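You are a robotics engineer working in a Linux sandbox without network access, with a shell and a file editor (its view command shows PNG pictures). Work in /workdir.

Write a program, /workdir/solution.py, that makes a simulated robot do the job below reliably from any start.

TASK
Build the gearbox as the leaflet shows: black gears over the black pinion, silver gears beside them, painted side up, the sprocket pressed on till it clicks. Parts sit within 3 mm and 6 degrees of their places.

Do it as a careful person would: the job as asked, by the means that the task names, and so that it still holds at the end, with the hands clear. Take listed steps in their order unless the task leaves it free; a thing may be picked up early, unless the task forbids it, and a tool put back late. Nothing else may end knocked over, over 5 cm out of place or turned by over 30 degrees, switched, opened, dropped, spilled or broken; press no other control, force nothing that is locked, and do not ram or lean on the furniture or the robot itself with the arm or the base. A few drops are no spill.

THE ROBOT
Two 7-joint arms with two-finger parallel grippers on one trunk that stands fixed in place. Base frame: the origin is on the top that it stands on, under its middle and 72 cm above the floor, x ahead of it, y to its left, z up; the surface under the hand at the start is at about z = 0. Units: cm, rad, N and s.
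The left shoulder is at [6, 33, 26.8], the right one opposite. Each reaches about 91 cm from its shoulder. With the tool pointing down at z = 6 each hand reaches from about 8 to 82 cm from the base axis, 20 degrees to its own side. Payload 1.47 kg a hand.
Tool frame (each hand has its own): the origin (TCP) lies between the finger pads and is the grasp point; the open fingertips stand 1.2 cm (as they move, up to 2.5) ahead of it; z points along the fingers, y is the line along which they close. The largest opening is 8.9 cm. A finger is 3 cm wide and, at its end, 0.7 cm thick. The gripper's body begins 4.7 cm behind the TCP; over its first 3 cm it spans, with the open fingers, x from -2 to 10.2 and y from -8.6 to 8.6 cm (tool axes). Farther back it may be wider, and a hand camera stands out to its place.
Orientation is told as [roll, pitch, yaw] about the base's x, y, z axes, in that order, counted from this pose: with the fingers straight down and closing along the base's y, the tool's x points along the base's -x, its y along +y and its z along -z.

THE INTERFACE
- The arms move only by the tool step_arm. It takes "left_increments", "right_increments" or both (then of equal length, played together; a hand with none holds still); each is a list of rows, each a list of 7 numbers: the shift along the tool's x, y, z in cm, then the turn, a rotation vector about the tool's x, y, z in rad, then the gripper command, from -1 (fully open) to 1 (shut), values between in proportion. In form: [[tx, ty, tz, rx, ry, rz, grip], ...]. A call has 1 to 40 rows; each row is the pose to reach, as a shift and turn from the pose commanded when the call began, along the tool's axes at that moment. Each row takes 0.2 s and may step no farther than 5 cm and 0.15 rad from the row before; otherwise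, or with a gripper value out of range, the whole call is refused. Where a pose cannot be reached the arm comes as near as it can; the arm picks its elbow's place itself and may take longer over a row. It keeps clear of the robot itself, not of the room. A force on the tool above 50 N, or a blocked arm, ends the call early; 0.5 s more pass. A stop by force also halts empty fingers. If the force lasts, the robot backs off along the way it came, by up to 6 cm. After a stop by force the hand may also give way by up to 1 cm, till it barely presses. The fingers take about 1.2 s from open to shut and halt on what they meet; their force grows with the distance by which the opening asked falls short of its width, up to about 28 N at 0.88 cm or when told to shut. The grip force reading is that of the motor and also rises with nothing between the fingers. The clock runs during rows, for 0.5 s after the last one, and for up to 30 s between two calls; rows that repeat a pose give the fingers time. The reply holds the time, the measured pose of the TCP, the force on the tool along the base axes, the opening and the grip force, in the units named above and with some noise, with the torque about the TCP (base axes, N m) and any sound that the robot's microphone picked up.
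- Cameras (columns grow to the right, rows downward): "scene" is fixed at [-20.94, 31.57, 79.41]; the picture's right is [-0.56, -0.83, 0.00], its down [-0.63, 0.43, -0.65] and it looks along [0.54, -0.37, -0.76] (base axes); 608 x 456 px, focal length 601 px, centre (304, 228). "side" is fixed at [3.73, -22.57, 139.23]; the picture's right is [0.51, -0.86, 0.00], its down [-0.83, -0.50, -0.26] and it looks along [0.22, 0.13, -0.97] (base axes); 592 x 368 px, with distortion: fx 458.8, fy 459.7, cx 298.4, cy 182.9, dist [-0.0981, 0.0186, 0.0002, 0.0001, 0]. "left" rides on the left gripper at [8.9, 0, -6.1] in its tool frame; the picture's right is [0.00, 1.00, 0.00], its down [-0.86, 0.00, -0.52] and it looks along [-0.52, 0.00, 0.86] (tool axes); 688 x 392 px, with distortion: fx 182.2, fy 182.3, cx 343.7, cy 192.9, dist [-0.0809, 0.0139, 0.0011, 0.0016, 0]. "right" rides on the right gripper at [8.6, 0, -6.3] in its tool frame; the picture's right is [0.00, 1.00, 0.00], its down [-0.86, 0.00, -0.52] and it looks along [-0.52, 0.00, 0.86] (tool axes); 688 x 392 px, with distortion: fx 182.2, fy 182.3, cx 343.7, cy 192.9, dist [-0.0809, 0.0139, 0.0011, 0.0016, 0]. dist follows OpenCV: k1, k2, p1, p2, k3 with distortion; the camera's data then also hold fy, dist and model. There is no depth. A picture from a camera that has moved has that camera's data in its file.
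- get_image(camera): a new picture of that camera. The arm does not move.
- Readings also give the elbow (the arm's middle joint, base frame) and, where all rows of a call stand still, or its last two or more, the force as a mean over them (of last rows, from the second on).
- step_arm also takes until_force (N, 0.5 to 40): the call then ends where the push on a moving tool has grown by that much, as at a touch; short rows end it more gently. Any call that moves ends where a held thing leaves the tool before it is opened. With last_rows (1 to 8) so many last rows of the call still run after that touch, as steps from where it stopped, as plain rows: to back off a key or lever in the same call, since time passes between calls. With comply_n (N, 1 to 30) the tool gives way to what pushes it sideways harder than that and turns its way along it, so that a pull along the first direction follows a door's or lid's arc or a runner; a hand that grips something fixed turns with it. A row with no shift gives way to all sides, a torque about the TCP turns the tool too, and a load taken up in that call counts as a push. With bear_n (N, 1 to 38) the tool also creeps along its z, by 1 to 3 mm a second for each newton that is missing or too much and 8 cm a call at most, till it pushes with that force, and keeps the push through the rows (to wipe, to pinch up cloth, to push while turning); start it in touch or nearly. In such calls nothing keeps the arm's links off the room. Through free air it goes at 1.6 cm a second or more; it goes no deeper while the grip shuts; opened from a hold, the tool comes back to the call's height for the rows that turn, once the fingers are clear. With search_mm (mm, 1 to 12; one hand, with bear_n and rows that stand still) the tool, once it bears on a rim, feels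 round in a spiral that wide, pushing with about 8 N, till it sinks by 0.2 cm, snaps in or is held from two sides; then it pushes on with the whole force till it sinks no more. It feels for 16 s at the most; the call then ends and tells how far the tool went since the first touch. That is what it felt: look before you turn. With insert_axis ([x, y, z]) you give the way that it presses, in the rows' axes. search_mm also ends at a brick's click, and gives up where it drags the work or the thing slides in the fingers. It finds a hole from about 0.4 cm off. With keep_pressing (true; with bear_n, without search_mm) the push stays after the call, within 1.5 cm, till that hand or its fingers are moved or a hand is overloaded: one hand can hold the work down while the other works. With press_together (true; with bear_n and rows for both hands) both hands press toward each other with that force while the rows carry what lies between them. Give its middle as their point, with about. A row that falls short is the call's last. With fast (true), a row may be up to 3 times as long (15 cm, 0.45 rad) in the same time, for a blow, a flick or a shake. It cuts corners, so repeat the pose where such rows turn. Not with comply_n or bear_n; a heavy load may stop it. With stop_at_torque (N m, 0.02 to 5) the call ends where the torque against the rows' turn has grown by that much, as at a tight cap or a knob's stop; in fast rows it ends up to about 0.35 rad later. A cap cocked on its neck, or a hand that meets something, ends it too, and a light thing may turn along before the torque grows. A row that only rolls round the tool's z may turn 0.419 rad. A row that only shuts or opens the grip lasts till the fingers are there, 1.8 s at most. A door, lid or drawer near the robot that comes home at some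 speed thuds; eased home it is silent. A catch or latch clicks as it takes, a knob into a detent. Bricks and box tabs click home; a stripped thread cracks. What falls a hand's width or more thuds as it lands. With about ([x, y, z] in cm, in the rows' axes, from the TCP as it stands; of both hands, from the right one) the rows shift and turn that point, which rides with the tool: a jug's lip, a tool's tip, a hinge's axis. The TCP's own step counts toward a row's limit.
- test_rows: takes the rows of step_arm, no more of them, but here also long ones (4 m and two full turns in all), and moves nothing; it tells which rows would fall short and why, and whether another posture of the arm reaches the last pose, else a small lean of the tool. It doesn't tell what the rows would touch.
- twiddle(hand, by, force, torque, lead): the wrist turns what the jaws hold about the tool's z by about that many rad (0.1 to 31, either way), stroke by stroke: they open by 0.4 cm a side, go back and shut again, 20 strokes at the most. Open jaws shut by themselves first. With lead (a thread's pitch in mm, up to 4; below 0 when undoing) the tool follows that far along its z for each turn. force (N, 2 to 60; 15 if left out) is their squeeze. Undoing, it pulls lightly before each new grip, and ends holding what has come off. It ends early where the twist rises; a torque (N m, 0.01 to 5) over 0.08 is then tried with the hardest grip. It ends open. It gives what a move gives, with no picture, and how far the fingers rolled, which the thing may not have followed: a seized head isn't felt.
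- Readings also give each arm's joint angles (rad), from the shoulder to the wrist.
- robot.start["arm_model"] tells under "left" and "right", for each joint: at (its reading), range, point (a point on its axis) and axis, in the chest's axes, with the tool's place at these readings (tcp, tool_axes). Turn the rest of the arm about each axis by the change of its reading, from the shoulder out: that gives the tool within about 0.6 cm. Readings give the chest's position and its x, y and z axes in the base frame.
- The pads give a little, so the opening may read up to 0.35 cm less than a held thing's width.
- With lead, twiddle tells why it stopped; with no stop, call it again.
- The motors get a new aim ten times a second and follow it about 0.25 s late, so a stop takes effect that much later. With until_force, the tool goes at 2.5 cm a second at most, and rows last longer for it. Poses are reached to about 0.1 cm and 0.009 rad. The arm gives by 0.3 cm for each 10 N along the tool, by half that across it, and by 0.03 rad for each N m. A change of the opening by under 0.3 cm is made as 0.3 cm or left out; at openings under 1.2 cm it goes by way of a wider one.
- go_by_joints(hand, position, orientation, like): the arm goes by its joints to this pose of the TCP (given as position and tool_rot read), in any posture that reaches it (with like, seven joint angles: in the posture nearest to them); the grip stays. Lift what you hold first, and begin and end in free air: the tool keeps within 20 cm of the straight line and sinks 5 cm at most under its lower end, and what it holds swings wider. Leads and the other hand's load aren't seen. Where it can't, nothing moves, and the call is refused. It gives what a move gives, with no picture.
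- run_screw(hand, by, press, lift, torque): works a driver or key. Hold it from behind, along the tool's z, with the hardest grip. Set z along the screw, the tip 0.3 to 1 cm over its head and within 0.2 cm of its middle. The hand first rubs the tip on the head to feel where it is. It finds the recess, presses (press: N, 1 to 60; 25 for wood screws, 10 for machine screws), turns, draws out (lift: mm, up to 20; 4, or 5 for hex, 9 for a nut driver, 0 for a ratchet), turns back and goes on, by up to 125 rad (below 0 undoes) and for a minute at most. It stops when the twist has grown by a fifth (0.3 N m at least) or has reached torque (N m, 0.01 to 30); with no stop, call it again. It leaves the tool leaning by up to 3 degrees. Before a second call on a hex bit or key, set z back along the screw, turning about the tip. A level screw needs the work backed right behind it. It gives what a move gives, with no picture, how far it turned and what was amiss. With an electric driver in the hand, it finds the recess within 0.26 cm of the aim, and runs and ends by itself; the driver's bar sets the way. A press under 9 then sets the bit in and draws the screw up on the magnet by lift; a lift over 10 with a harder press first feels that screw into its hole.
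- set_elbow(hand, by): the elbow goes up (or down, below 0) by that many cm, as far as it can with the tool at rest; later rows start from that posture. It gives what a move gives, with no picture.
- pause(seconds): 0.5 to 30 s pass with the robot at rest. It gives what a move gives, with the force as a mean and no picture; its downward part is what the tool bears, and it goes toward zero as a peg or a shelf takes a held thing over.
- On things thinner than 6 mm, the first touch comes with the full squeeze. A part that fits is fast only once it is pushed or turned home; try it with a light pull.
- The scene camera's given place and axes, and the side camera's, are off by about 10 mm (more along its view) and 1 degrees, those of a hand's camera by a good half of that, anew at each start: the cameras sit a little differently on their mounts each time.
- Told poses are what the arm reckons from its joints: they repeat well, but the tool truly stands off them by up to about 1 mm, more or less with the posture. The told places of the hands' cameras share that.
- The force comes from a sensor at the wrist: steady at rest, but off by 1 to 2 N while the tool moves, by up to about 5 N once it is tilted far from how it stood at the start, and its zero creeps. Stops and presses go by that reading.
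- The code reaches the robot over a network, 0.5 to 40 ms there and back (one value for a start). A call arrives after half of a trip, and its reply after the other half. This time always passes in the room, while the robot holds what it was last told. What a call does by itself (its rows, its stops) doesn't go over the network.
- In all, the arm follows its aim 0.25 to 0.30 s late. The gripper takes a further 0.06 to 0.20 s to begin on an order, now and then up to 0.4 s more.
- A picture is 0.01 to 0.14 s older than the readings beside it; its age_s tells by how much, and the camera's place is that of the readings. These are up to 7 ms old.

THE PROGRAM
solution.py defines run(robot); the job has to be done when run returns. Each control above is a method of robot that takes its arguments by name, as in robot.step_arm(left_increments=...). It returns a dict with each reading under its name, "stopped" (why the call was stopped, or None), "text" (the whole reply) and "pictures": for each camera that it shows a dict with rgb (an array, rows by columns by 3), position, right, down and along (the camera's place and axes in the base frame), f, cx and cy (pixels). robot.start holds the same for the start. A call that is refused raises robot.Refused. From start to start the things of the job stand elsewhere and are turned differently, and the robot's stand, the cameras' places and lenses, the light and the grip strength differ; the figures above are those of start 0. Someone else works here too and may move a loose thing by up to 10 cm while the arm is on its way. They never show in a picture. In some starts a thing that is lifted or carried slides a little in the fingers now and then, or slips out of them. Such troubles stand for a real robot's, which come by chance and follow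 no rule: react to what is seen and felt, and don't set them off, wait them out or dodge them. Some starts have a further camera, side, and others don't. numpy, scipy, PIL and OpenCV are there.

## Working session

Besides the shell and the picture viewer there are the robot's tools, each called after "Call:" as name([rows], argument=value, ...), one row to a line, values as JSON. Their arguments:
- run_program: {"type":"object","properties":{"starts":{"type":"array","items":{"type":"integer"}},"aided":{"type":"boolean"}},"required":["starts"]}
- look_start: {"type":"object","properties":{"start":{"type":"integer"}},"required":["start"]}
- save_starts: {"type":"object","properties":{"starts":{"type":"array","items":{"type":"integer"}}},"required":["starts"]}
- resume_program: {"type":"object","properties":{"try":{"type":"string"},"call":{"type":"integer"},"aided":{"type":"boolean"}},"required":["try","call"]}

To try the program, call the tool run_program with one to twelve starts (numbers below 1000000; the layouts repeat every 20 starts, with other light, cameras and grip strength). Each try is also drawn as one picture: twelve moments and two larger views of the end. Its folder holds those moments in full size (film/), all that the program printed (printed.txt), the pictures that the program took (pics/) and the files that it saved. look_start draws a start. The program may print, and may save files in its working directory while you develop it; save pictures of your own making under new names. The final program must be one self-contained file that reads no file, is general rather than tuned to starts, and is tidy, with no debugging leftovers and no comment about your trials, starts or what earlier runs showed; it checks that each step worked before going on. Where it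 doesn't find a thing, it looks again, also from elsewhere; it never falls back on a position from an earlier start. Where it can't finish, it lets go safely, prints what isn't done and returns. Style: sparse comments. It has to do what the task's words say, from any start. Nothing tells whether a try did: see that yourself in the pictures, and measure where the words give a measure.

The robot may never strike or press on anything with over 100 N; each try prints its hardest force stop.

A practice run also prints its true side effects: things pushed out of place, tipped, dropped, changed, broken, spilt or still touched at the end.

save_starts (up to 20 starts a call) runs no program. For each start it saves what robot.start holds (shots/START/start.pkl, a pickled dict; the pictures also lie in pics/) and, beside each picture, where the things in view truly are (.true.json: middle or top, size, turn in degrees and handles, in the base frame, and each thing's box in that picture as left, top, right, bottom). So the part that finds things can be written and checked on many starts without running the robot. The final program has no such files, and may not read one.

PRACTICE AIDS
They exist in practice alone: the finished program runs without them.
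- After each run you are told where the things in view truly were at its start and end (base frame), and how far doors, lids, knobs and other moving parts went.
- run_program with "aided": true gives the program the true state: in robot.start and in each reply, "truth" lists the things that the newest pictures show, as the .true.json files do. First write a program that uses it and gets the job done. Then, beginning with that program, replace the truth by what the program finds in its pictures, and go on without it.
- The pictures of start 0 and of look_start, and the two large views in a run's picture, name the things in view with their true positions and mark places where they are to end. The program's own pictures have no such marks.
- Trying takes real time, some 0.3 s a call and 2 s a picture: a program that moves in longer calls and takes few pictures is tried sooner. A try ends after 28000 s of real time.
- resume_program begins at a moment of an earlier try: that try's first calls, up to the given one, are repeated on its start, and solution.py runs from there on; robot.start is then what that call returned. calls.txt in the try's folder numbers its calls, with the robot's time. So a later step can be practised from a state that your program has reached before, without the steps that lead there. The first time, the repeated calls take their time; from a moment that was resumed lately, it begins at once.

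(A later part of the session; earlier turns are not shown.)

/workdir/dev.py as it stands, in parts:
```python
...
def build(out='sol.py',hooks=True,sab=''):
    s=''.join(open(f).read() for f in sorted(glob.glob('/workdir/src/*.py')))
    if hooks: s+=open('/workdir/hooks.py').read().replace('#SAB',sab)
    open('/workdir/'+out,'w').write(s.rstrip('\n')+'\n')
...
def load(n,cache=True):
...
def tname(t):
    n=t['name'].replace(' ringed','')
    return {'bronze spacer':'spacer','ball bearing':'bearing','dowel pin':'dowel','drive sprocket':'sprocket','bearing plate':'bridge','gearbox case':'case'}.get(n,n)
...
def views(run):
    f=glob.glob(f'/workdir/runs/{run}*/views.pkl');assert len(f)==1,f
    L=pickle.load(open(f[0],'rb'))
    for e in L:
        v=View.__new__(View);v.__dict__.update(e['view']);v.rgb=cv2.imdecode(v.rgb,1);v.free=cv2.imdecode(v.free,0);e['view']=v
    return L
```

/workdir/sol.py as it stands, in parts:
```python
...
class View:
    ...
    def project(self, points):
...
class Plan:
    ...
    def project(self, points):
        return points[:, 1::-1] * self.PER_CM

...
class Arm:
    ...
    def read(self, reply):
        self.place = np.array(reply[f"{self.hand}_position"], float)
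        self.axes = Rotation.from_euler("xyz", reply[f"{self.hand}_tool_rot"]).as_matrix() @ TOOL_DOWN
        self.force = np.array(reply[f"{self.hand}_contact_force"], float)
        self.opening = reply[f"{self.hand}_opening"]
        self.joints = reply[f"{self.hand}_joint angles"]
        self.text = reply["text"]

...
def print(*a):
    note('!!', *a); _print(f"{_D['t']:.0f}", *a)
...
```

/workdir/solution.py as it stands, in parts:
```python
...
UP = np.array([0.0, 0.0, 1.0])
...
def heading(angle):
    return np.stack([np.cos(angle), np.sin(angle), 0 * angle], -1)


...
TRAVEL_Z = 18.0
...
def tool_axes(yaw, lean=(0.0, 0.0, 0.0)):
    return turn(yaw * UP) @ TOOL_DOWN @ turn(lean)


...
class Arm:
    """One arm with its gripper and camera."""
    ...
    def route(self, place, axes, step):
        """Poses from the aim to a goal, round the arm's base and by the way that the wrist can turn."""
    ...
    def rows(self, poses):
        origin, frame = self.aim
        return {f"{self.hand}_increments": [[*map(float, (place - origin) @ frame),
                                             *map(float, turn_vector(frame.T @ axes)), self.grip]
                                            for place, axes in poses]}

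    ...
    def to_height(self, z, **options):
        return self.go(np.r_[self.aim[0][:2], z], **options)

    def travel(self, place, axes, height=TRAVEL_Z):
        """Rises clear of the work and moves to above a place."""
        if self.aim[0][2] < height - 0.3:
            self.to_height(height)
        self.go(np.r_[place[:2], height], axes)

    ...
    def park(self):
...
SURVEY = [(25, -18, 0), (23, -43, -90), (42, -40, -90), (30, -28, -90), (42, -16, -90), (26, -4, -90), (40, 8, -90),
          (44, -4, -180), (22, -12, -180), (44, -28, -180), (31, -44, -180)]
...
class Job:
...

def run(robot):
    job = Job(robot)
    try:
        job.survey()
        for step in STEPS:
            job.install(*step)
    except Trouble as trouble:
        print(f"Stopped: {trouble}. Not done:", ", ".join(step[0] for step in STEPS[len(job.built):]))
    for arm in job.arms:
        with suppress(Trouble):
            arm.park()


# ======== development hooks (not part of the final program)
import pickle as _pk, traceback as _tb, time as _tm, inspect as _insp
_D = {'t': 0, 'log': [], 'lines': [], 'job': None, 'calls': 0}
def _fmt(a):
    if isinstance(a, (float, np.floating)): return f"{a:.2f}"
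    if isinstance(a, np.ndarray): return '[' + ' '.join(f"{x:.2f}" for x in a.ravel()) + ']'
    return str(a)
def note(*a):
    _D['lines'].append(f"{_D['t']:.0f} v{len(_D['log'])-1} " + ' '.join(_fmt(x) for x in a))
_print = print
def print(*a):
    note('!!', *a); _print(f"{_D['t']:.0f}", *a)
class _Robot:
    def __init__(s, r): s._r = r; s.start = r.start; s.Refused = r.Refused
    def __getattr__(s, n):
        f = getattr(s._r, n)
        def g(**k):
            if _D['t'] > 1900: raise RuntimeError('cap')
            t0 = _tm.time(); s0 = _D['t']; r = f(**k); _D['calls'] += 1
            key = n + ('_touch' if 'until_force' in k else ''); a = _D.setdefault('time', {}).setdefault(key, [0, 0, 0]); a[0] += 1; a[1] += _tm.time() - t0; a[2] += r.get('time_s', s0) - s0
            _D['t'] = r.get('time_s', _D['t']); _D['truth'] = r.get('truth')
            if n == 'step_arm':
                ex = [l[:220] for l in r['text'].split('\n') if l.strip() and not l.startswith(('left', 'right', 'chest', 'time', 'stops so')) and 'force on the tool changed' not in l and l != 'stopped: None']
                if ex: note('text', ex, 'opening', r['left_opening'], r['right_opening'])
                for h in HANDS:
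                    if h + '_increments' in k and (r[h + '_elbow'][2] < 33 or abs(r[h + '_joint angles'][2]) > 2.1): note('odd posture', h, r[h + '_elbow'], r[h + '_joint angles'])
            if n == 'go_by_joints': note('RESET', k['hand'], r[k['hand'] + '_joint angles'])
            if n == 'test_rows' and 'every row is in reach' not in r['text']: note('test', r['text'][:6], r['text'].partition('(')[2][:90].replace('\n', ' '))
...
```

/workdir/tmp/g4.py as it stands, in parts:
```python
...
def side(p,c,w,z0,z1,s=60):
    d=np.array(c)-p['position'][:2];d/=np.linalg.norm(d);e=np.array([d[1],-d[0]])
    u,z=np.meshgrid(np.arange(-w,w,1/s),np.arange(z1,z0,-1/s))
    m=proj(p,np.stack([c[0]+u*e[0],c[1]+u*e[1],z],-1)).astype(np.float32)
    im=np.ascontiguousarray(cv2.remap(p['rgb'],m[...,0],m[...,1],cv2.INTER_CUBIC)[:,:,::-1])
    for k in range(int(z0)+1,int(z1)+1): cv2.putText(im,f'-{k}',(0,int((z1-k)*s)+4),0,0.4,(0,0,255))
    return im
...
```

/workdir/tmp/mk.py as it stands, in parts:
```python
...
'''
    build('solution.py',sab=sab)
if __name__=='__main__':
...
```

```bash
cd /workdir && head -5 runs/027_start69/calls.txt | cut -c1-200; cat > tmp/slips.py <<'EOF'
import glob,re,sys
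for d in sorted(sum([glob.glob(f'runs/{r}*') for r in sys.argv[1:]],[])):
    try: N=open(d+'/notes.txt').read().split('\n')
    except: continue
    grips=0
    for i,l in enumerate(N):
        w=l.split()
        if len(w)>2 and w[2]=='grip': grips+=1; g=i
        if 'slipped' in l and not any('SABOTAGE' in x for x in N[g:i]):
            gr=[x for x in N[:i] if ' grasp ' in x][-1]
            print(d[5:],l[:60],'| dt',int(w[0])-int(N[g].split()[0]),'|',[x.split()[2] for x in N[g:i]],re.findall(r'in row \d+',N[i-1]),'thud' in N[i-1],gr.split('[')[1][:20])
    print(d[5:],'grips',grips)
EOF
./py tmp/slips.py 023 026 027; grep -h "grasp " runs/027_start{62,64,71,74,79,66,69,72}/notes.txt | awk -F'[][]' '{split($6,a," "); if (a[1]>60||a[1]<21) print}' | cut -c1-170; grep -l "leant" runs/02[3-7]*/notes.txt; grep -h "leant" runs/027_start69/notes.txt | cut -c1-220
```

```text
1 1.0 s step_arm
2 4.2 s step_arm
3 5.9 s step_arm
4 6.0 s get_image
5 9.1 s step_arm
023_start21 grips 19
023_start22 315 v42 !! blue silver gear: it slipped out of the fingers | dt 2 | ['grip', 'text'] ['in row 6'] False 33.41 27.07 2.20] 0.
023_start22 346 v46 !! blue silver gear: it slipped out of the fingers | dt 4 | ['grip', 'text'] ['in row 4'] True 33.37 27.06 2.20] 0.
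023_start22 grips 23
023_start24 grips 18
023_start33 grips 1
026_start41 grips 9
026_start46 346 v45 !! red silver gear: it slipped out of the fingers | dt 6 | ['grip', 'held', 'test', 'test', 'set', 'text'] ['in row 5'] True 16.93 17.79 0.70] 0.
026_start46 391 v50 !! red silver gear: it slipped out of the fingers | dt 12 | ['grip', 'held', 'test', 'set', 'text'] ['in row 2'] True 20.12 16.66 1.89] 24
026_start46 1946 v265 !! red silver gear: it slipped out of the fingers | dt 2 | ['grip', 'held', 'text'] ['in row 5'] False 40.95 3.92 2.20] 180
026_start46 grips 45
027_start62 grips 20
027_start63 grips 7
027_start64 grips 22
027_start65 grips 2
027_start66 grips 12
027_start69 297 v47 !! yellow black gear: it slipped out of the fingers | dt 2 | ['grip', 'held', 'text'] ['in row 5'] False 15.53 0.36 0.70] 0.0
027_start69 432 v62 !! yellow black gear: it slipped out of the fingers | dt 4 | ['grip', 'held', 'text'] ['in row 4'] False 25.29 16.02 2.20] 18
027_start69 grips 17
027_start71 grips 19
027_start72 grips 11
027_start74 grips 20
027_start77 grips 7
027_start78 grips 2
027_start79 360 v54 !! blue silver gear: it slipped out of the fingers | dt 3 | ['grip', 'held', 'text'] ['in row 4'] False 26.78 16.07 2.20] 0.
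027_start79 714 v90 !! bridge: it slipped out of the fingers | dt 2 | ['grip', 'held', 'text'] ['in row 6'] False 42.56 -31.12 2.68] 0
027_start79 865 v123 !! bridge: it slipped out of the fingers | dt 11 | ['grip', 'held', 'set', 'text'] ['in row 6'] False 37.40 -24.35 1.95] 0
027_start79 grips 23
157 v31 grasp red silver gear [25.45 24.21 2.20] 0.00 right 1.09 [25.45 24.21 3.83] [60.43 1.24 3.83 2.29 0.00 0.00 0.00] True
646 v82 grasp bearing [23.54 -37.21 1.95] 0.00 right 16.09 [23.84 -37.21 4.28] [18.33 -0.23 4.28 2.91 0.00 -0.17 0.00] False
692 v87 grasp bearing [43.00 15.98 1.95] 0.00 right 1.60 [43.00 15.98 4.31] [61.39 0.92 4.31 2.49 0.00 0.00 0.00] True
750 v91 grasp bearing [19.98 -31.17 1.21] 36.81 left 22.71 [19.05 -31.18 3.16] [65.49 -1.37 3.16 4.52 -0.00 -0.17 0.00] False
172 v31 grasp red silver gear [17.88 29.43 0.70] 0.00 right 16.66 [17.40 29.43 2.49] [63.46 1.39 2.49 4.53 0.00 -0.17 0.00] False
193 v32 grasp red silver gear [17.81 29.45 0.70] 0.00 right 30.03 [18.31 29.45 2.69] [63.65 1.38 2.69 1.38 0.00 0.79 0.00] False
284 v55 grasp red silver gear [17.92 29.41 0.70] 0.00 right 17.50 [17.45 29.53 2.49] [63.57 1.39 2.49 4.79 0.00 -0.17 -0.00] False
781 v112 grasp spacer [27.32 30.55 1.85] 0.00 right 2.53 [27.32 30.55 4.14] [67.03 1.25 4.14 2.29 0.00 0.00 0.00] True
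1047 v136 grasp bridge [42.39 -21.05 2.70] 0.00 left 1.20 [42.39 -21.05 4.30] [65.16 -0.98 4.30 2.55 0.00 0.00 0.00] True
1078 v140 grasp bearing [27.66 -26.73 1.95] 0.00 left 1.66 [27.66 -26.73 4.31] [63.53 -1.22 4.31 2.27 0.00 0.00 0.00] True
1133 v144 grasp bearing [20.10 -30.66 1.22] 42.81 left 23.82 [19.18 -30.67 3.17] [65.02 -1.37 3.17 4.52 0.00 -0.17 0.00] False
158 v31 grasp red silver gear [19.59 33.51 1.65] 20.83 right 20.47 [19.17 33.49 3.05] [67.78 1.38 3.05 4.48 -0.00 -0.17 -0.00] False
213 v36 grasp red silver gear [27.10 -28.02 2.20] 0.00 left 1.77 [27.10 -28.02 3.83] [64.57 -1.24 3.83 2.29 0.00 0.00 0.00] True
294 v44 grasp yellow silver gear [33.53 20.49 2.20] 0.00 right 1.05 [33.53 20.49 3.95] [60.16 1.10 3.95 2.40 0.00 0.00 0.00] True
509 v68 grasp spacer [26.02 29.30 1.85] 0.00 right 2.27 [26.02 29.30 4.14] [65.44 1.26 4.14 2.31 0.00 0.00 0.00] True
157 v31 grasp red silver gear [27.40 27.31 2.20] 0.00 right 1.17 [27.40 27.31 3.83] [63.99 1.23 3.83 2.28 0.00 0.00 0.00] True
761 v91 grasp bearing [20.32 -27.32 1.30] 48.95 left 23.85 [19.07 -27.33 3.05] [61.73 -1.36 3.05 4.51 0.00 0.00 0.00] False
411 v61 grasp green black gear [44.01 20.35 2.20] 0.00 right 1.20 [44.01 20.35 4.00] [65.50 0.95 4.00 2.52 0.00 0.00 0.00] True
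602 v80 grasp dowel [24.08 -27.01 3.00] 0.00 left 1.13 [24.08 -27.01 5.68] [62.68 -1.28 5.68 2.33 0.00 0.00 0.00] True
924 v130 grasp bearing [21.96 -31.23 1.95] 0.00 left 1.98 [21.96 -31.23 4.31] [66.18 -1.33 4.31 2.37 0.00 0.00 0.00] True
1512 v275 grasp bearing [23.86 -39.94 1.95] 0.00 right 16.12 [23.92 -39.92 4.28] [19.21 -0.37 4.28 2.51 -0.00 -0.17 0.00] False
runs/027_start64/notes.txt
```

```bash
cd /workdir; awk '$1>700 && $1<960' runs/027_start79/notes.txt | grep -v " case " | cut -c1-190; echo; awk '$1>835 && $1<1040' runs/027_start69/notes.txt | grep -v " case \|hardest press of base, trunk or arm so far: 32 N'\] op" | cut -c1-200; grep -m2 "hardest" -B3 runs/027_start69/notes.txt | cut -c1-250
```

```text
707 v89 last look [-0.02 0.07 0.00] 0.65 0.58
712 v89 grip 4.36 [-0.20 0.40 -0.10] [-0.02 -0.01 0.03]
712 v90 held [0.00 0.00 2.08] fit [0.00 0.03 -0.18] 0.52 xy [-0.12 0.03 0.00]
714 v90 text ['stopped in row 6 (right hand): the held thing left the tool; the commanded pose is now the measured one'] opening 4.45 2.60
714 v90 !! bridge: it slipped out of the fingers
726 v93 grasp bridge [42.62 -31.03 2.64] 0.00 right 1.24 [42.62 -31.03 4.25] [36.67 0.05 4.25 1.64 0.00 0.00 0.00] True
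738 v94 last look [-0.01 -0.00 0.00] 0.67 0.57
743 v94 grip 4.36 [-0.40 0.60 0.10] [0.03 0.04 0.01]
743 v95 held [-0.04 0.00 2.07] fit [0.00 0.03 -0.17] 0.55 xy [-0.08 0.02 -0.00]
750 v95 SABOTAGE [36.94 -21.35 18.02]
752 v95 !! bridge: it slipped out of the fingers
760 v98 grasp bridge [37.14 -21.28 1.98] 0.00 right 3.83 [37.14 -21.28 3.96] [33.27 0.36 3.96 2.01 0.00 0.00 0.00] True
772 v99 last look [0.28 0.10 0.00] 0.16 0.01
772 v99 !! bridge: it is no longer where it was
833 v121 grasp bridge [37.40 -24.35 1.95] 0.00 right 19.85 [37.46 -23.66 4.18] [32.82 0.29 4.18 1.94 -0.00 0.17 -0.00] False
848 v122 last look [-0.01 0.01 0.00] 0.62 0.61
854 v122 grip 4.16 [-1.00 0.20 3.90] [0.07 -0.06 0.10]
854 v123 held [-1.13 0.00 2.63] fit [0.00 0.04 -0.16] 0.53 xy [-0.16 0.03 0.00]
858 v123 set down [42.99 14.27 4.30] [270.00 10.20] tilt 0.51 drop 0.00 -14.05
865 v123 text ['stopped in row 6 (right hand): the held thing left the tool; the commanded pose is now the measured one'] opening 8.84 2.16
865 v123 !! bridge: it slipped out of the fingers
886 v126 grasp bridge [43.15 13.66 2.16] 0.00 left 3.28 [43.15 13.91 3.96] [41.77 -0.47 3.96 2.05 0.00 0.00 0.00] True
895 v127 last look [-0.25 -0.04 0.00] 0.71 0.63
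900 v127 grip 4.24 [-1.00 -0.10 3.30] [0.05 -0.02 0.15]
900 v128 held [0.24 -0.00 2.40] fit [-0.00 0.05 0.17] 0.61 xy [0.04 0.04 0.00]
905 v129 held [0.24 -0.00 2.40] fit [-0.00 0.05 0.26] 0.35 xy [0.05 0.04 -0.00]
912 v129 thread [0.00 0.00] [0.03 -0.02] [-0.02 -0.10] 9.61 True [-0.80 -1.70 0.40]
917 v130 inspect bridge -0.20 0.42
924 v130 RESET left [0.684, -0.433, 0.012, 2.138, 0.003, 1.438, -0.744]
924 v130 grasp bearing [21.96 -31.23 1.95] 0.00 left 1.98 [21.96 -31.23 4.31] [66.18 -1.33 4.31 2.37 0.00 0.00 0.00] True
933 v131 last look [-0.07 0.09 0.00] 0.79 0.82
938 v131 grip 3.20 [-0.40 -0.50 0.30] [0.00 0.02 -0.01]
938 v132 held [0.01 -0.00 2.80] fit [-0.00 0.06 0.08] 0.68 xy [0.08 0.06 0.00]
946 v132 SABOTAGE [27.77 -5.54 17.95]
948 v132 !! bearing: it slipped out of the fingers

840 v139 held [0.00 0.00 2.46] fit [0.00 -0.08 0.09] 0.75 xy [0.12 -0.08 -0.00]
851 v139 thread [0.00 0.00] [0.04 0.05] [-0.02 -0.01] 5.13 False [-0.50 -0.30 -1.50]
857 v140 inspect yellow silver gear -0.00 0.81
857 v140 grasp blue black gear [36.40 -35.67 2.20] 0.00 right 0.58 [36.40 -35.67 4.09] [30.52 -0.09 4.09 2.79 0.00 0.00 0.00] True
866 v141 last look [0.04 -0.02 0.00] 0.93 0.92
872 v141 grip 3.72 [-0.40 -0.20 -0.10] [0.02 0.05 0.04]
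872 v142 held [-0.02 0.00 2.63] fit [-0.00 -0.07 0.04] 0.83 xy [0.05 -0.07 -0.00]
879 v142 SABOTAGE [29.34 -10.71 18.03]
882 v142 !! blue black gear: it slipped out of the fingers
890 v145 grasp blue black gear [37.64 -7.54 2.20] 180.00 right 45.32 [38.62 -7.54 4.43] [41.38 0.66 4.43 3.80 0.00 -0.45 0.00] False
915 v146 grip 3.69 [-0.60 -0.20 0.50] [0.00 0.01 -0.02]
915 v147 held [-0.23 0.00 1.79] fit [-0.00 -0.04 -0.07] 0.46 xy [-0.07 -0.05 0.00]
919 v147 set down [25.37 16.37 4.54] [225.00 58.00] tilt 96.39 drop 0.00 33.41
946 v150 grasp blue black gear [26.72 17.67 3.46] 91.29 right 22.21 [27.30 18.26 5.18] [55.51 1.18 5.18 3.52 0.00 0.00 0.00] False
967 v151 grip 3.63 [-0.40 -0.30 0.40] [0.07 0.01 -0.00]
967 v152 held [-1.59 0.00 1.70] fit [-0.00 -0.07 0.12] 0.56 xy [0.18 -0.07 -0.00]
971 v152 set down [26.21 17.22 4.79] [225.00 58.00] tilt 33.57 drop 0.00 -6.07
996 v155 grasp blue black gear [26.74 17.57 2.20] 0.00 right 1.21 [26.74 17.57 4.09] [54.66 1.18 4.09 1.97 0.00 0.00 0.00] True
1006 v156 last look [0.02 0.04 0.00] 0.91 0.91
1011 v156 grip 3.69 [-0.80 -0.10 0.30] [-0.01 -0.02 0.01]
1011 v157 held [0.01 0.00 2.60] fit [0.00 -0.08 0.10] 0.84 xy [0.14 -0.08 -0.00]
1016 v158 held [0.01 0.00 2.60] fit [0.00 -0.07 0.08] 0.67 xy [0.09 -0.07 0.00]
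1025 v158 thread [0.00 0.00] [0.00 0.03] [0.03 0.03] 5.77 False [-1.20 -0.30 3.00]
1031 v159 inspect blue black gear -0.00 0.77
1035 v159 odd posture right [5.19, -61.31, 36.09] [-1.724, 1.382, 2.398, 2.079, -0.908, 2.145, -0.93]
1035 v159 {'step_arm': [295, 750, 793], 'get_image': [160, 136, 0], 'test_rows': [47, 76, 0], 'step_arm_touch': [58, 326, 228], 'go_by_joints': [4, 14, 14]}
677 v110 set down [25.95 16.95 4.18] [225.00 58.00] tilt 34.44 drop 0.01 -5.72
700 v110 odd posture left [1.0, 22.08, 54.1] [2.176, 0.571, -2.737, 2.192, 0.218, 1.485, -2.208]
703 v110 RESET left [0.75, 0.066, -0.96, 1.806, -0.141, 2.136, -1.831]
707 v110 text ['hardest press of base, trunk or arm so far: 32 N'] opening 8.85 4.29
710 v111 text ['hardest press of base, trunk or arm so far: 32 N'] opening 8.85 4.29
```

```bash
cd /workdir && cat > tmp/am.py <<'EOF'
import pickle,numpy as np
s=pickle.load(open('shots/0/start.pkl','rb'))
m=s['arm_model']['left']
for k,v in m.items(): print(k,v)
EOF
./py tmp/am.py; sed -n 1,3p runs/027_start78/printed.txt; grep -n "" runs/027_start78/calls.txt | awk '$2>160 && $2<182' | head
```

```text
at [1.0664, -0.51033, -0.40125, 2.0731, -0.19234, 1.54462, -2.42566]
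range [[-3.05433, 3.05433], [-2.02458, 2.05949], [-3.05433, 3.05433], [-0.05236, 3.15905], [-3.05433, 3.05433], [-1.65806, 3.10669], [-3.05433, 3.05433]]
point [[6.0, 33.0, 0.0], [6.0, 33.0, 0.0], [-0.91, 45.53, 25.57], [2.92, 42.83, 27.93], [29.85, 21.32, 34.64], [29.85, 21.32, 34.64], [35.58, 16.32, 24.95]]
axis [[0.0, 0.0, -1.0], [0.8755, 0.4832, 0.0], [0.236, -0.4276, -0.8726], [0.6412, 0.7433, -0.1908], [-0.7536, 0.6568, 0.026], [0.6571, 0.7538, 0.0002], [-0.0003, -0.0001, 1.0]]
slides [False, False, False, False, False, False, False]
tcp [35.59, 16.32, 9.97]
tool_axes [[-1.0, 0.001, -0.0003], [0.001, 1.0, 0.0001], [0.0003, 0.0001, -1.0]]
175 red silver gear: the right arm was stopped: out of reach
202 red silver gear: no way to take it is found
225 red silver gear: no way to take it is found
91:91 162.1 s step_arm
92:92 163.4 s step_arm
93:93 164.6 s step_arm
94:94 165.7 s step_arm
95:95 165.7 s get_image
96:96 166.6 s test_rows
97:97 166.7 s test_rows
98:98 171.0 s step_arm
99:99 174.7 s step_arm
100:100 176.8 s step_arm
```

```bash
cd /workdir && cat > tmp/v2.py <<'EOF'
import cv2,numpy as np,glob
im=[cv2.resize(cv2.imread(f),(500,375)) for f in [sorted(glob.glob(f'shots/{n}/pics/*scene.png'))[0] for n in (4,18,7)]]
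sd=[cv2.resize(cv2.imread(f),(500,311)) for f in sorted(glob.glob('shots/*/pics/*side.png'))[:3]]
cv2.imwrite('tmp/a.png',np.vstack([np.hstack(im),np.hstack(sd)]))
EOF
./py tmp/v2.py
cat > tmp/x1.py <<'EOF'
from dev import *
build('solution.py',hooks=False)
s=open('solution.py').read()+'''

def run(robot):
    job=Job(robot); L,R=job.arms; out=[]
    def log(*a): out.append(' '.join(str(np.round(x,2).tolist()) if isinstance(x,(np.ndarray,list)) else str(x) for x in a))
    last={}
    rd=Arm.read
    def read(self,reply): rd(self,reply); self.elbow=np.array(reply[self.hand+'_elbow'])
    Arm.read=read
    R.park()
    def pose(r,b,z,tw,lean): return L.base+r*heading(np.radians(b))+z*UP, tool_axes(np.radians(b)+tw,(0,np.radians(lean),0))
    L.travel(*pose(30,0,18,np.pi,0)); log('start',L.joints,L.elbow)
    def test(p):
        heights=np.linspace(TRAVEL_Z,p[0][2],7)[1:]
        poses=L.route(np.r_[p[0][:2],TRAVEL_Z],p[1],4.0)[::-2][::-1]+[(np.r_[p[0][:2],z],p[1]) for z in heights]
        t=robot.test_rows(**L.rows(poses))['text']
        return 'ok' if 'every row is in reach' in t else f'{len(poses)} '+t.partition('(')[2][:70].replace('\\n',' ')
    for r in (9,10.5,12,13.5):
        for tw,lean in ((np.pi,-10),(np.pi,-18),(np.pi,-26),(np.pi,-32),(np.pi,-40),(0.9,45),(0.6,35),(2.4,-32)):
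            log(r,round(tw,1),lean,test(pose(r,0,2.5,tw,lean)))
    for b in (-60,-30,30,60):
        log('bearing',b,test(pose(12,b,2.5,np.pi,-26)))
    for r,b,lean in ((12,20,-26),(12,-20,-32),(10.5,-10,-32),(13.5,0,-18)):
        p=pose(r,b,7,np.pi,lean)
        try:
            L.travel(*p); log('over',r,b,lean,L.joints,L.elbow)
            L.to_height(7); log('down',L.joints,L.elbow,L.place-p[0])
            L.travel(*pose(40,-40,18,2.4,0)); log('back',L.joints,L.elbow)
        except Trouble as t: log('trouble',t,L.text[-300:])
    for k in range(2):
        for x,y,yaw in SURVEY:
            L.travel(np.array([x,-y]),tool_axes(-np.radians(yaw))); log('sv',x,-y,yaw,L.joints,L.elbow)
            if k:
                t0=time.time(); r=robot.set_elbow(hand='left',by=30); L.read(r); log('   up',L.joints,L.elbow,L.place-L.aim[0],r['time_s'],round(time.time()-t0,1),r['stopped'])
        L.park(); log('park',L.joints,L.elbow)
    log(r['text'][-400:])
    open('notes.txt','w').write('\\n'.join(out))
import time
def note(*a): pass
'''
open('solution.py','w').write(s)
EOF
./py tmp/x1.py
```

```text
(no output)
```

Call:
run_program(starts=[78], aided=true)

```text
start 78: the program ran to its end; ended at 119 s after 92 calls; force stops 0; side effects: none; picture: runs/028_start78/film.png
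truly, at the start (base frame, cm): pinion shaft middle [44.0, 15.0, 6.6], turned -90.0 degrees; plain shaft middle [44.0, 9.0, 7.3], turned -90.0 degrees; red ringed silver gear middle [17.3, 37.9, 0.7], turned 80.0 degrees; yellow ringed silver gear middle [33.5, 25.5, 2.2], turned -90.0 degrees; yellow ringed black gear middle [18.3, 16.6, 0.7], turned 72.0 degrees; blue ringed silver gear middle [32.7, 37.2, 2.2], turned -104.0 degrees; blue ringed black gear middle [35.2, -19.4, 2.2], turned -175.0 degrees; green ringed silver gear middle [36.4, -10.1, 2.2], turned 162.0 degrees; green ringed black gear middle [43.9, 27.4, 2.2], turned -99.0 degrees; bronze spacer middle [50.5, 10.7, 1.9], turned 108.0 degrees; dowel pin middle [24.0, -7.8, 3.0], turned -90.0 degrees; ball bearing middle [26.9, -16.7, 2.0], turned 142.0 degrees; bronze spacer middle [38.2, 3.9, 1.9], turned 6.0 degrees; dowel pin middle [24.0, -12.0, 3.0], turned -90.0 degrees; ball bearing middle [28.8, -8.6, 2.0], turned 114.0 degrees; shift drum middle [44.0, 2.5, 6.8], turned -90.0 degrees
truly, at the end (base frame, cm): pinion shaft middle [44.0, 15.0, 6.6], turned -90.0 degrees; plain shaft middle [44.0, 9.0, 7.3], turned -90.0 degrees; red ringed silver gear middle [17.3, 37.9, 0.7], turned 80.0 degrees; yellow ringed silver gear middle [33.5, 25.5, 2.2], turned -90.0 degrees; yellow ringed black gear middle [18.3, 16.6, 0.7], turned 72.0 degrees; blue ringed silver gear middle [32.7, 37.2, 2.2], turned -104.0 degrees; blue ringed black gear middle [35.2, -19.4, 2.2], turned -175.0 degrees; green ringed silver gear middle [36.4, -10.1, 2.2], turned 162.0 degrees; green ringed black gear middle [43.9, 27.4, 2.2], turned -99.0 degrees; bronze spacer middle [50.5, 10.7, 1.9], turned 108.0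 degrees; dowel pin middle [24.0, -7.8, 3.0], turned -90.0 degrees; ball bearing middle [26.9, -16.7, 2.0], turned 142.0 degrees; bronze spacer middle [38.2, 3.9, 1.9], turned 6.0 degrees; dowel pin middle [24.0, -12.0, 3.0], turned -90.0 degrees; ball bearing middle [28.8, -8.6, 2.0], turned 114.0 degrees; shift drum middle [44.0, 2.5, 6.8], turned -90.0 degrees
```

```bash
cd /workdir && cut -c1-170 runs/028_start78/notes.txt
```

```text
start [-0.15, -0.55, 0.14, 2.68, 0.08, 1.01, -0.07] [-4.61, 30.7, 54.51]
9 3.1 -10 9 row 3: the arm would meet the robot's body; short by 2.2 cm and 0.017 
9 3.1 -18 9 row 3: the arm would meet the robot's body; short by 0.9 cm and 0.017 
9 3.1 -26 ok
9 3.1 -32 ok
9 3.1 -40 ok
9 0.9 45 17 row 10: the arm would meet the robot's body; short by 1.8 cm and 0.192
9 0.6 35 18 row 11: the arm would meet the robot's body; short by 0.5 cm and 0.052
9 2.4 -32 11 row 5: the arm would meet the robot's body; short by 1.7 cm and 0.07 r
10.5 3.1 -10 9 row 3: the arm would meet the robot's body; short by 0.6 cm and 0.0 ra
10.5 3.1 -18 ok
10.5 3.1 -26 ok
10.5 3.1 -32 ok
10.5 3.1 -40 ok
10.5 0.9 45 17 row 11: the arm would meet the robot's body; short by 1.8 cm and 0.209
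10.5 0.6 35 18 row 12: the arm would meet the robot's body; short by 0.4 cm and 0.052
10.5 2.4 -32 11 row 5: the arm would meet the robot's body; short by 0.5 cm and 0.017 
12 3.1 -10 9 row 9: joint 2, 4 at its end (1 is at the shoulder); short by 1.8 cm a
12 3.1 -18 ok
12 3.1 -26 ok
12 3.1 -32 ok
12 3.1 -40 ok
12 0.9 45 17 row 12: the arm would meet the robot's body; short by 1.4 cm and 0.0 r
12 0.6 35 18 row 16: the arm would meet the robot's body; short by 1.6 cm and 0.0 r
12 2.4 -32 11 row 9: the arm would meet the robot's body; short by 2.2 cm and 0.0 ra
13.5 3.1 -10 ok
13.5 3.1 -18 ok
13.5 3.1 -26 ok
13.5 3.1 -32 ok
13.5 3.1 -40 ok
13.5 0.9 45 ok
13.5 0.6 35 ok
13.5 2.4 -32 ok
bearing -60 ok
bearing -30 ok
bearing 30 ok
bearing 60 ok
over 12 20 -26 [-0.34, -0.85, -0.01, 2.83, -0.0, 1.61, 0.01] [-11.59, 27.01, 50.1]
down [-0.33, -0.58, -0.02, 3.04, -0.01, 1.13, 0.01] [-5.0, 29.3, 54.2] [0.02, -0.01, -0.08]
back [0.35, -0.18, 0.34, 2.37, 0.07, 0.95, -0.8] [5.01, 31.5, 56.5]
over 12 -20 -32 [0.09, -0.74, 0.24, 2.78, 0.09, 1.64, -0.15] [-10.01, 33.11, 51.91]
down [0.08, -0.44, 0.3, 2.96, 0.12, 1.17, -0.12] [-2.1, 32.09, 55.39] [-0.04, 0.08, -0.01]
back [0.33, -0.18, 0.35, 2.37, 0.07, 0.95, -0.8] [5.09, 31.4, 56.49]
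over 10.5 -10 -32 [-0.02, -0.8, 0.17, 2.82, 0.07, 1.68, -0.12] [-11.41, 31.81, 50.9]
down [-0.01, -0.51, 0.22, 3.01, 0.1, 1.2, -0.09] [-3.8, 31.7, 54.9] [-0.15, -0.02, 0.01]
back [0.33, -0.18, 0.35, 2.37, 0.08, 0.94, -0.8] [5.01, 31.42, 56.51]
over 13.5 0 -18 [-0.12, -0.97, 0.11, 2.87, 0.06, 1.55, -0.09] [-15.0, 29.8, 47.7]
down [-0.11, -0.72, 0.14, 3.1, 0.1, 1.08, -0.08] [-9.21, 30.6, 52.29] [0.01, 0.09, 0.02]
back [0.34, -0.18, 0.34, 2.37, 0.08, 0.95, -0.8] [5.09, 31.39, 56.51]
sv 25 18 0 [0.67, -0.81, 0.0, 2.84, -0.0, 1.11, -2.47] [-7.9, 43.99, 50.8]
sv 23 43 -90 [-0.24, -1.08, -0.27, 2.93, -0.24, 1.29, -1.87] [-17.0, 28.71, 45.22]
sv 42 40 -90 [-0.0, -0.29, -0.18, 2.48, -0.07, 0.95, -1.71] [2.49, 33.9, 56.38]
sv 30 28 -90 [0.15, -0.8, 0.05, 2.83, 0.04, 1.1, -1.41] [-11.1, 35.39, 50.99]
sv 42 16 -90 [0.22, -0.18, 0.22, 2.37, 0.05, 0.95, -1.16] [5.6, 31.92, 56.52]
sv 26 4 -90 [0.43, -0.39, 0.52, 2.52, 0.22, 0.97, -0.79] [-1.41, 33.5, 55.62]
sv 40 -8 -90 [0.39, 0.3, 0.55, 1.86, -0.18, 1.04, -0.56] [16.8, 25.61, 53.5]
sv 44 4 -180 [0.33, 0.08, 0.33, 2.09, -0.03, 0.96, 0.67] [12.5, 28.99, 55.59]
sv 22 12 -180 [0.54, -0.75, 0.36, 2.77, 0.27, 1.1, 0.68] [-9.0, 39.8, 51.61]
sv 44 28 -180 [0.16, -0.23, -0.03, 2.43, -0.01, 0.94, 0.13] [4.49, 33.4, 56.49]
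sv 31 44 -180 [-0.11, -0.69, -0.29, 2.76, -0.21, 1.06, -0.23] [-8.88, 32.91, 52.61]
park [0.37, -0.63, -0.55, 2.18, -0.31, 1.52, -1.64] [-5.79, 40.51, 53.11]
sv 25 18 0 [1.0, -0.84, -0.31, 2.83, -0.25, 1.14, -2.26] [-2.7, 49.41, 50.09]
   up [0.84, -0.81, -0.16, 2.83, -0.13, 1.12, -2.36] [-5.2, 46.81, 50.7] [0.03, -0.01, -0.0] 81.2 1.1 None
sv 23 43 -90 [-0.09, -1.13, -0.39, 2.92, -0.36, 1.34, -1.75] [-18.51, 32.72, 43.69]
   up [-0.35, -1.07, -0.16, 2.94, -0.15, 1.27, -1.96] [-16.09, 25.7, 45.41] [-0.01, -0.02, -0.02] 85.4 1.0 None
sv 42 40 -90 [-0.14, -0.29, -0.05, 2.48, -0.02, 0.95, -1.75] [2.6, 32.8, 56.39]
   up [-0.14, -0.29, -0.05, 2.48, -0.02, 0.95, -1.75] [2.6, 32.8, 56.39] [-0.01, 0.03, 0.0] 89.0 0.8 None
sv 30 28 -90 [0.03, -0.8, 0.17, 2.83, 0.13, 1.11, -1.48] [-11.4, 32.7, 50.91]
   up [0.03, -0.8, 0.17, 2.83, 0.13, 1.11, -1.48] [-11.4, 32.7, 50.91] [0.02, -0.01, -0.01] 92.3 1.1 None
sv 42 16 -90 [0.06, -0.19, 0.37, 2.38, 0.09, 0.94, -1.2] [5.01, 31.1, 56.5]
   up [0.06, -0.19, 0.37, 2.38, 0.09, 0.94, -1.2] [5.01, 31.1, 56.5] [0.0, -0.02, -0.01] 95.1 0.8 None
sv 26 4 -90 [0.29, -0.43, 0.64, 2.52, 0.3, 0.99, -0.85] [-3.01, 32.39, 55.2]
   up [0.44, -0.39, 0.5, 2.52, 0.22, 0.97, -0.78] [-1.3, 33.71, 55.69] [0.08, 0.01, 0.0] 98.0 1.0 None
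sv 40 -8 -90 [0.4, 0.29, 0.53, 1.86, -0.17, 1.03, -0.57] [16.8, 25.6, 53.5]
   up [0.4, 0.29, 0.53, 1.86, -0.17, 1.03, -0.57] [16.68, 25.59, 53.61] [-0.01, 0.01, -0.01] 100.7 0.8 None
sv 44 4 -180 [0.34, 0.09, 0.31, 2.08, -0.03, 0.98, 0.67] [12.59, 28.89, 55.5]
   up [0.34, 0.09, 0.31, 2.08, -0.03, 0.98, 0.67] [12.59, 28.89, 55.5] [0.02, -0.02, -0.02] 104.7 0.8 None
sv 22 12 -180 [0.55, -0.74, 0.35, 2.78, 0.26, 1.09, 0.68] [-8.83, 39.91, 51.72]
   up [0.71, -0.71, 0.19, 2.78, 0.14, 1.07, 0.78] [-6.21, 42.19, 52.3] [0.04, 0.0, 0.02] 107.9 0.7 None
sv 44 28 -180 [0.37, -0.24, -0.23, 2.43, -0.07, 0.94, 0.18] [4.6, 34.8, 56.51]
   up [0.37, -0.24, -0.23, 2.43, -0.07, 0.94, 0.18] [4.49, 34.8, 56.49] [-0.06, -0.04, 0.01] 111.2 0.9 None
sv 31 44 -180 [0.08, -0.75, -0.46, 2.75, -0.35, 1.1, -0.11] [-10.22, 36.71, 51.51]
   up [-0.39, -0.67, -0.01, 2.76, -0.01, 1.05, -0.4] [-6.98, 27.71, 53.0] [0.04, -0.01, 0.03] 114.4 1.0 None
park [0.03, -0.54, -0.32, 2.19, -0.16, 1.48, -1.8] [-4.81, 34.9, 54.49]
sition: [36.0, -45.98, 33.98]
right_tool_rot: [0.003, -0.002, -1.569]
right_contact_force: [-0.1, -0.1, -0.5]
right_wrist_torque: [0.01, -0.01, 0.0]
right_opening: 8.88
right_finger_force: 0.1
right_joint angles: [0.049, -0.555, -0.337, 2.197, -0.176, 1.473, -1.794]
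right_elbow: [-5.09, -35.29, 54.29]
chest position: [0.0, 0.02, 26.8]
chest axes: [[1.0, 0.0, 0.0], [0.0, 1.0, 0.0], [0.0, 0.0, 1.0]]
```

View /workdir/tmp/a.png

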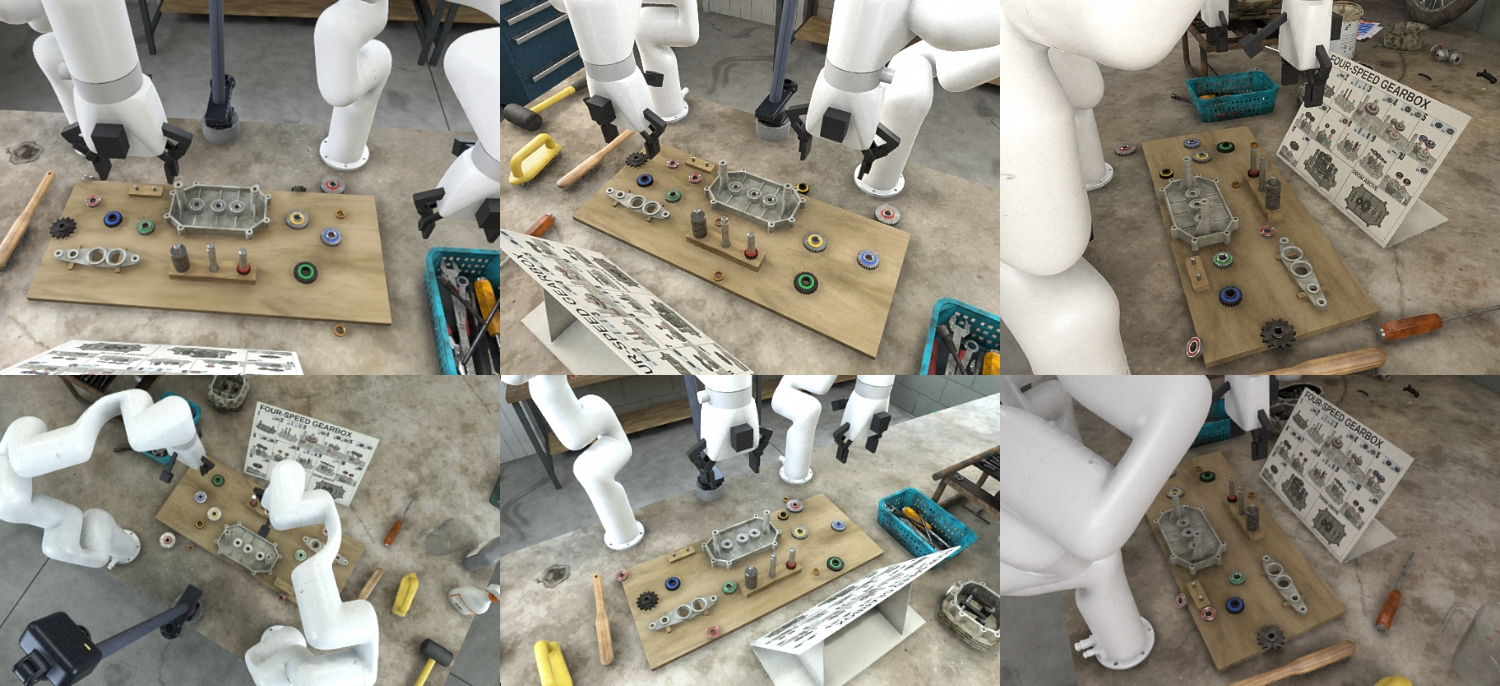

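```bash
cd /workdir && f(){ awk -v a=$2 -v b=$3 '$1>a && $1<b' runs/027_start$1/notes.txt | grep -v " case \| test \| held \|odd post" | cut -c1-170; echo; }; f 63 378 460; f 65 140 200; f 77 340 470; f 66 478 510;  f 66 800 830; f 72 645 810 | tail -5; cat > tmp/v3.py <<'EOF'
from dev import *
out=[]
for run,t0,name in (('027_start63',383,'dowel'),('027_start65',146,'plain shaft'),('027_start77',345,'dowel'),('027_start66',483,'yellow black gear'),('027_start72',650,'blue silver gear'),('027_start79',948,'bearing')):
    L=views(run); E=[e for e in L if e['t']>t0][:3]
    T=[t for e in E for t in e['truth'] if tname(t)==name]
    p=E[0]['seen'][name]
    T=min(T,key=lambda t:np.linalg.norm(np.array(t['centre'][:2])-p[:2])) if T else None
    print(run,name,'lost at',p,T and {k:T[k] for k in T if k not in('box','name','handles')}, 'case',E[0]['case'][0])
    c=np.array(T['centre']) if T else p*[1,1,0]+[0,0,3]
    row=[]
    for e in E[:3]:
        v=e['view'];u=v.project(c); im=cv2.getRectSubPix(v.rgb[:,:,::-1].copy(),(120,120),(float(u[0]),float(u[1])))
        row.append(cv2.resize(im,(250,250),interpolation=cv2.INTER_CUBIC))
    out.append(np.vstack(row))
cv2.imwrite('tmp/a.png',np.hstack(out))
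EOF
./py tmp/v3.py
```

```text
381 v48 text ['heard: thud'] opening 1.41 2.72
381 v48 SABOTAGE [25.23 -18.44 18.78]
383 v48 !! dowel: it slipped out of the fingers
391 v51 grasp dowel [25.18 -20.22 2.60] 0.00 left 1.62 [25.18 -20.22 5.50] [56.57 -1.22 5.50 2.80 0.00 0.00 0.00] True
400 v52 last look [0.04 0.84 0.00] 0.70 0.72
405 v52 grip 0.77 [0.30 0.40 0.00] [-0.00 -0.00 -0.04]
414 v54 thread [0.00 0.00] [-0.04 -0.02] [0.00 -0.00] 8.85 False [0.20 -0.10 0.20]
431 v54 !! dowel: the fingertips do not feel it in its seat
434 v55 inspect dowel 0.35 0.36
444 v55 !! dowel: the fingertips do not feel it in its seat
447 v56 inspect dowel 0.35 0.35
457 v56 !! dowel: the fingertips do not feel it in its seat

144 v29 text ['heard: thud'] opening 8.89 2.13
144 v29 SABOTAGE [30.10 -6.90 24.85]
146 v29 !! plain shaft: it slipped out of the fingers
155 v32 grasp plain shaft [34.87 -5.76 4.01] 87.95 right 35.99 [32.91 -5.88 5.93] [38.21 0.79 5.93 3.87 0.00 -0.45 0.00] False
170 v33 last look [0.89 0.02 0.00] 0.53 0.40
174 v33 !! plain shaft: the fingers met something beside it
184 v36 !! plain shaft: no way to take it is found
195 v36 RESET right [0.674, -0.436, 0.01, 2.143, 0.002, 1.435, -0.745]

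343 v47 text ['heard: thud'] opening 1.41 8.84
343 v47 SABOTAGE [27.80 2.57 18.68]
345 v47 !! dowel: it slipped out of the fingers
353 v50 grasp dowel [24.01 -21.94 3.00] 0.00 left 1.13 [24.01 -21.94 5.68] [57.81 -1.25 5.68 2.04 0.00 0.00 0.00] True
365 v51 last look [-0.12 -0.12 0.00] 0.71 0.65
370 v51 grip 0.80 [-0.50 0.00 0.00] [0.02 -0.03 -0.01]
380 v53 thread [0.00 0.00] [0.05 0.01] [0.06 -0.02] 9.37 True [-0.50 -0.90 0.50]
383 v53 thread [0.14 0.00] [0.16 -0.02] [0.15 -0.10] 9.36 True [-1.00 -0.90 0.60]
387 v53 thread [0.07 0.12] [0.11 0.15] [0.07 0.14] 9.46 True [-0.30 -0.30 0.40]
390 v53 thread [-0.07 0.12] [-0.05 0.07] [-0.11 0.09] 9.44 True [-0.40 -0.50 0.20]
393 v53 thread [-0.14 0.00] [-0.12 -0.01] [-0.05 -0.07] 9.38 True [0.00 -0.70 0.60]
397 v53 thread [-0.07 -0.12] [-0.09 -0.02] [-0.01 -0.19] 9.25 True [1.70 -1.20 -1.70]
426 v53 pressed 0.82 0.01 [-0.04 0.10 0.07]
427 v53 !! dowel: no way to take it is found
431 v53 RESET left [0.686, -0.433, 0.007, 2.136, 0.009, 1.438, -0.754]
451 v56 grasp dowel [43.27 -22.91 2.60] 0.00 right 1.96 [43.27 -22.91 5.68] [38.61 0.26 5.68 2.62 0.00 0.00 0.00] True
458 v57 last look [-0.91 -0.33 0.00] 0.29 0.12
463 v57 grip 0.00 [-0.30 -0.50 -0.30] [0.01 -0.03 0.04]
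463 v57 !! dowel: the fingers did not close on it as they should

481 v62 SABOTAGE [24.58 -9.99 18.02]
483 v62 !! yellow black gear: it slipped out of the fingers
492 v65 !! yellow black gear: no way to take it is found
498 v65 RESET left [0.702, -0.436, -0.002, 2.142, 0.0, 1.435, -0.745]
507 v68 !! yellow black gear: no way to take it is found

802 v130 grasp yellow black gear [39.03 -65.47 1.63] 77.30 right 255.17 [38.26 -63.19 2.98] [44.18 -0.75 2.98 3.63 0.00 0.61 -0.00] False
818 v131 last look [-0.56 0.30 0.00] 0.40 0.13
824 v131 grip 0.00 [0.70 -0.60 1.00] [-0.01 -0.00 0.01]
824 v131 !! yellow black gear: the fingers did not close on it as they should

650 v94 !! blue silver gear: it slipped out of the fingers
656 v94 RESET left [0.689, -0.435, 0.01, 2.14, 0.0, 1.435, -0.74]
788 v125 !! blue silver gear: it is not found
803 v128 !! blue silver gear: no way to take it is found

027_start63 dowel lost at [ 25.22 -18.47  16.08] {'centre': [25.3, -19.9, 3.1], 'size': [0.8, 0.8, 2.2], 'yaw': 0.0, 'tilt': 90, 'foot_top_z': [2.6, 3.6]} case [28.49 -2.03  1.45]
027_start65 plain shaft lost at [30.1  -6.88 20.4 ] {'centre': [36.8, -5.7, 4.0], 'size': [2.1, 2.1, 10.8], 'yaw': -70.0, 'tilt': 112, 'foot_top_z': [0.6, 7.4]} case [28.51 -6.95  1.53]
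027_start77 dowel lost at [27.79  2.57 15.98] {'centre': [26.0, 0.7, 2.7], 'size': [0.8, 0.8, 2.2], 'yaw': 155.0, 'tilt': 90, 'foot_top_z': [2.2, 3.2]} case [28.44 -2.    1.5 ]
027_start66 yellow black gear lost at [24.59 -9.98 16.13] {'centre': [25.9, -9.8, 3.0], 'size': [3.1, 3.1, 1.4], 'yaw': -9.0, 'tilt': 0, 'foot_top_z': [2.3, 3.7]} case [ 28.6  -11.98   1.49]
027_start72 blue silver gear lost at [31.49 -6.14 15.97] {'centre': [32.0, -6.1, 3.1], 'size': [4.3, 4.3, 1.4], 'yaw': -60.0, 'tilt': 173, 'foot_top_z': [2.1, 4.2]} case [ 28.5  -12.14   1.51]
027_start79 bearing lost at [27.75 -5.54 15.6 ] {'centre': [25.2, -3.5, 3.3], 'size': [3.2, 3.2, 0.9], 'yaw': 9.0, 'tilt': 158, 'foot_top_z': [2.2, 4.4]} case [28.49 -6.96  1.55]
```

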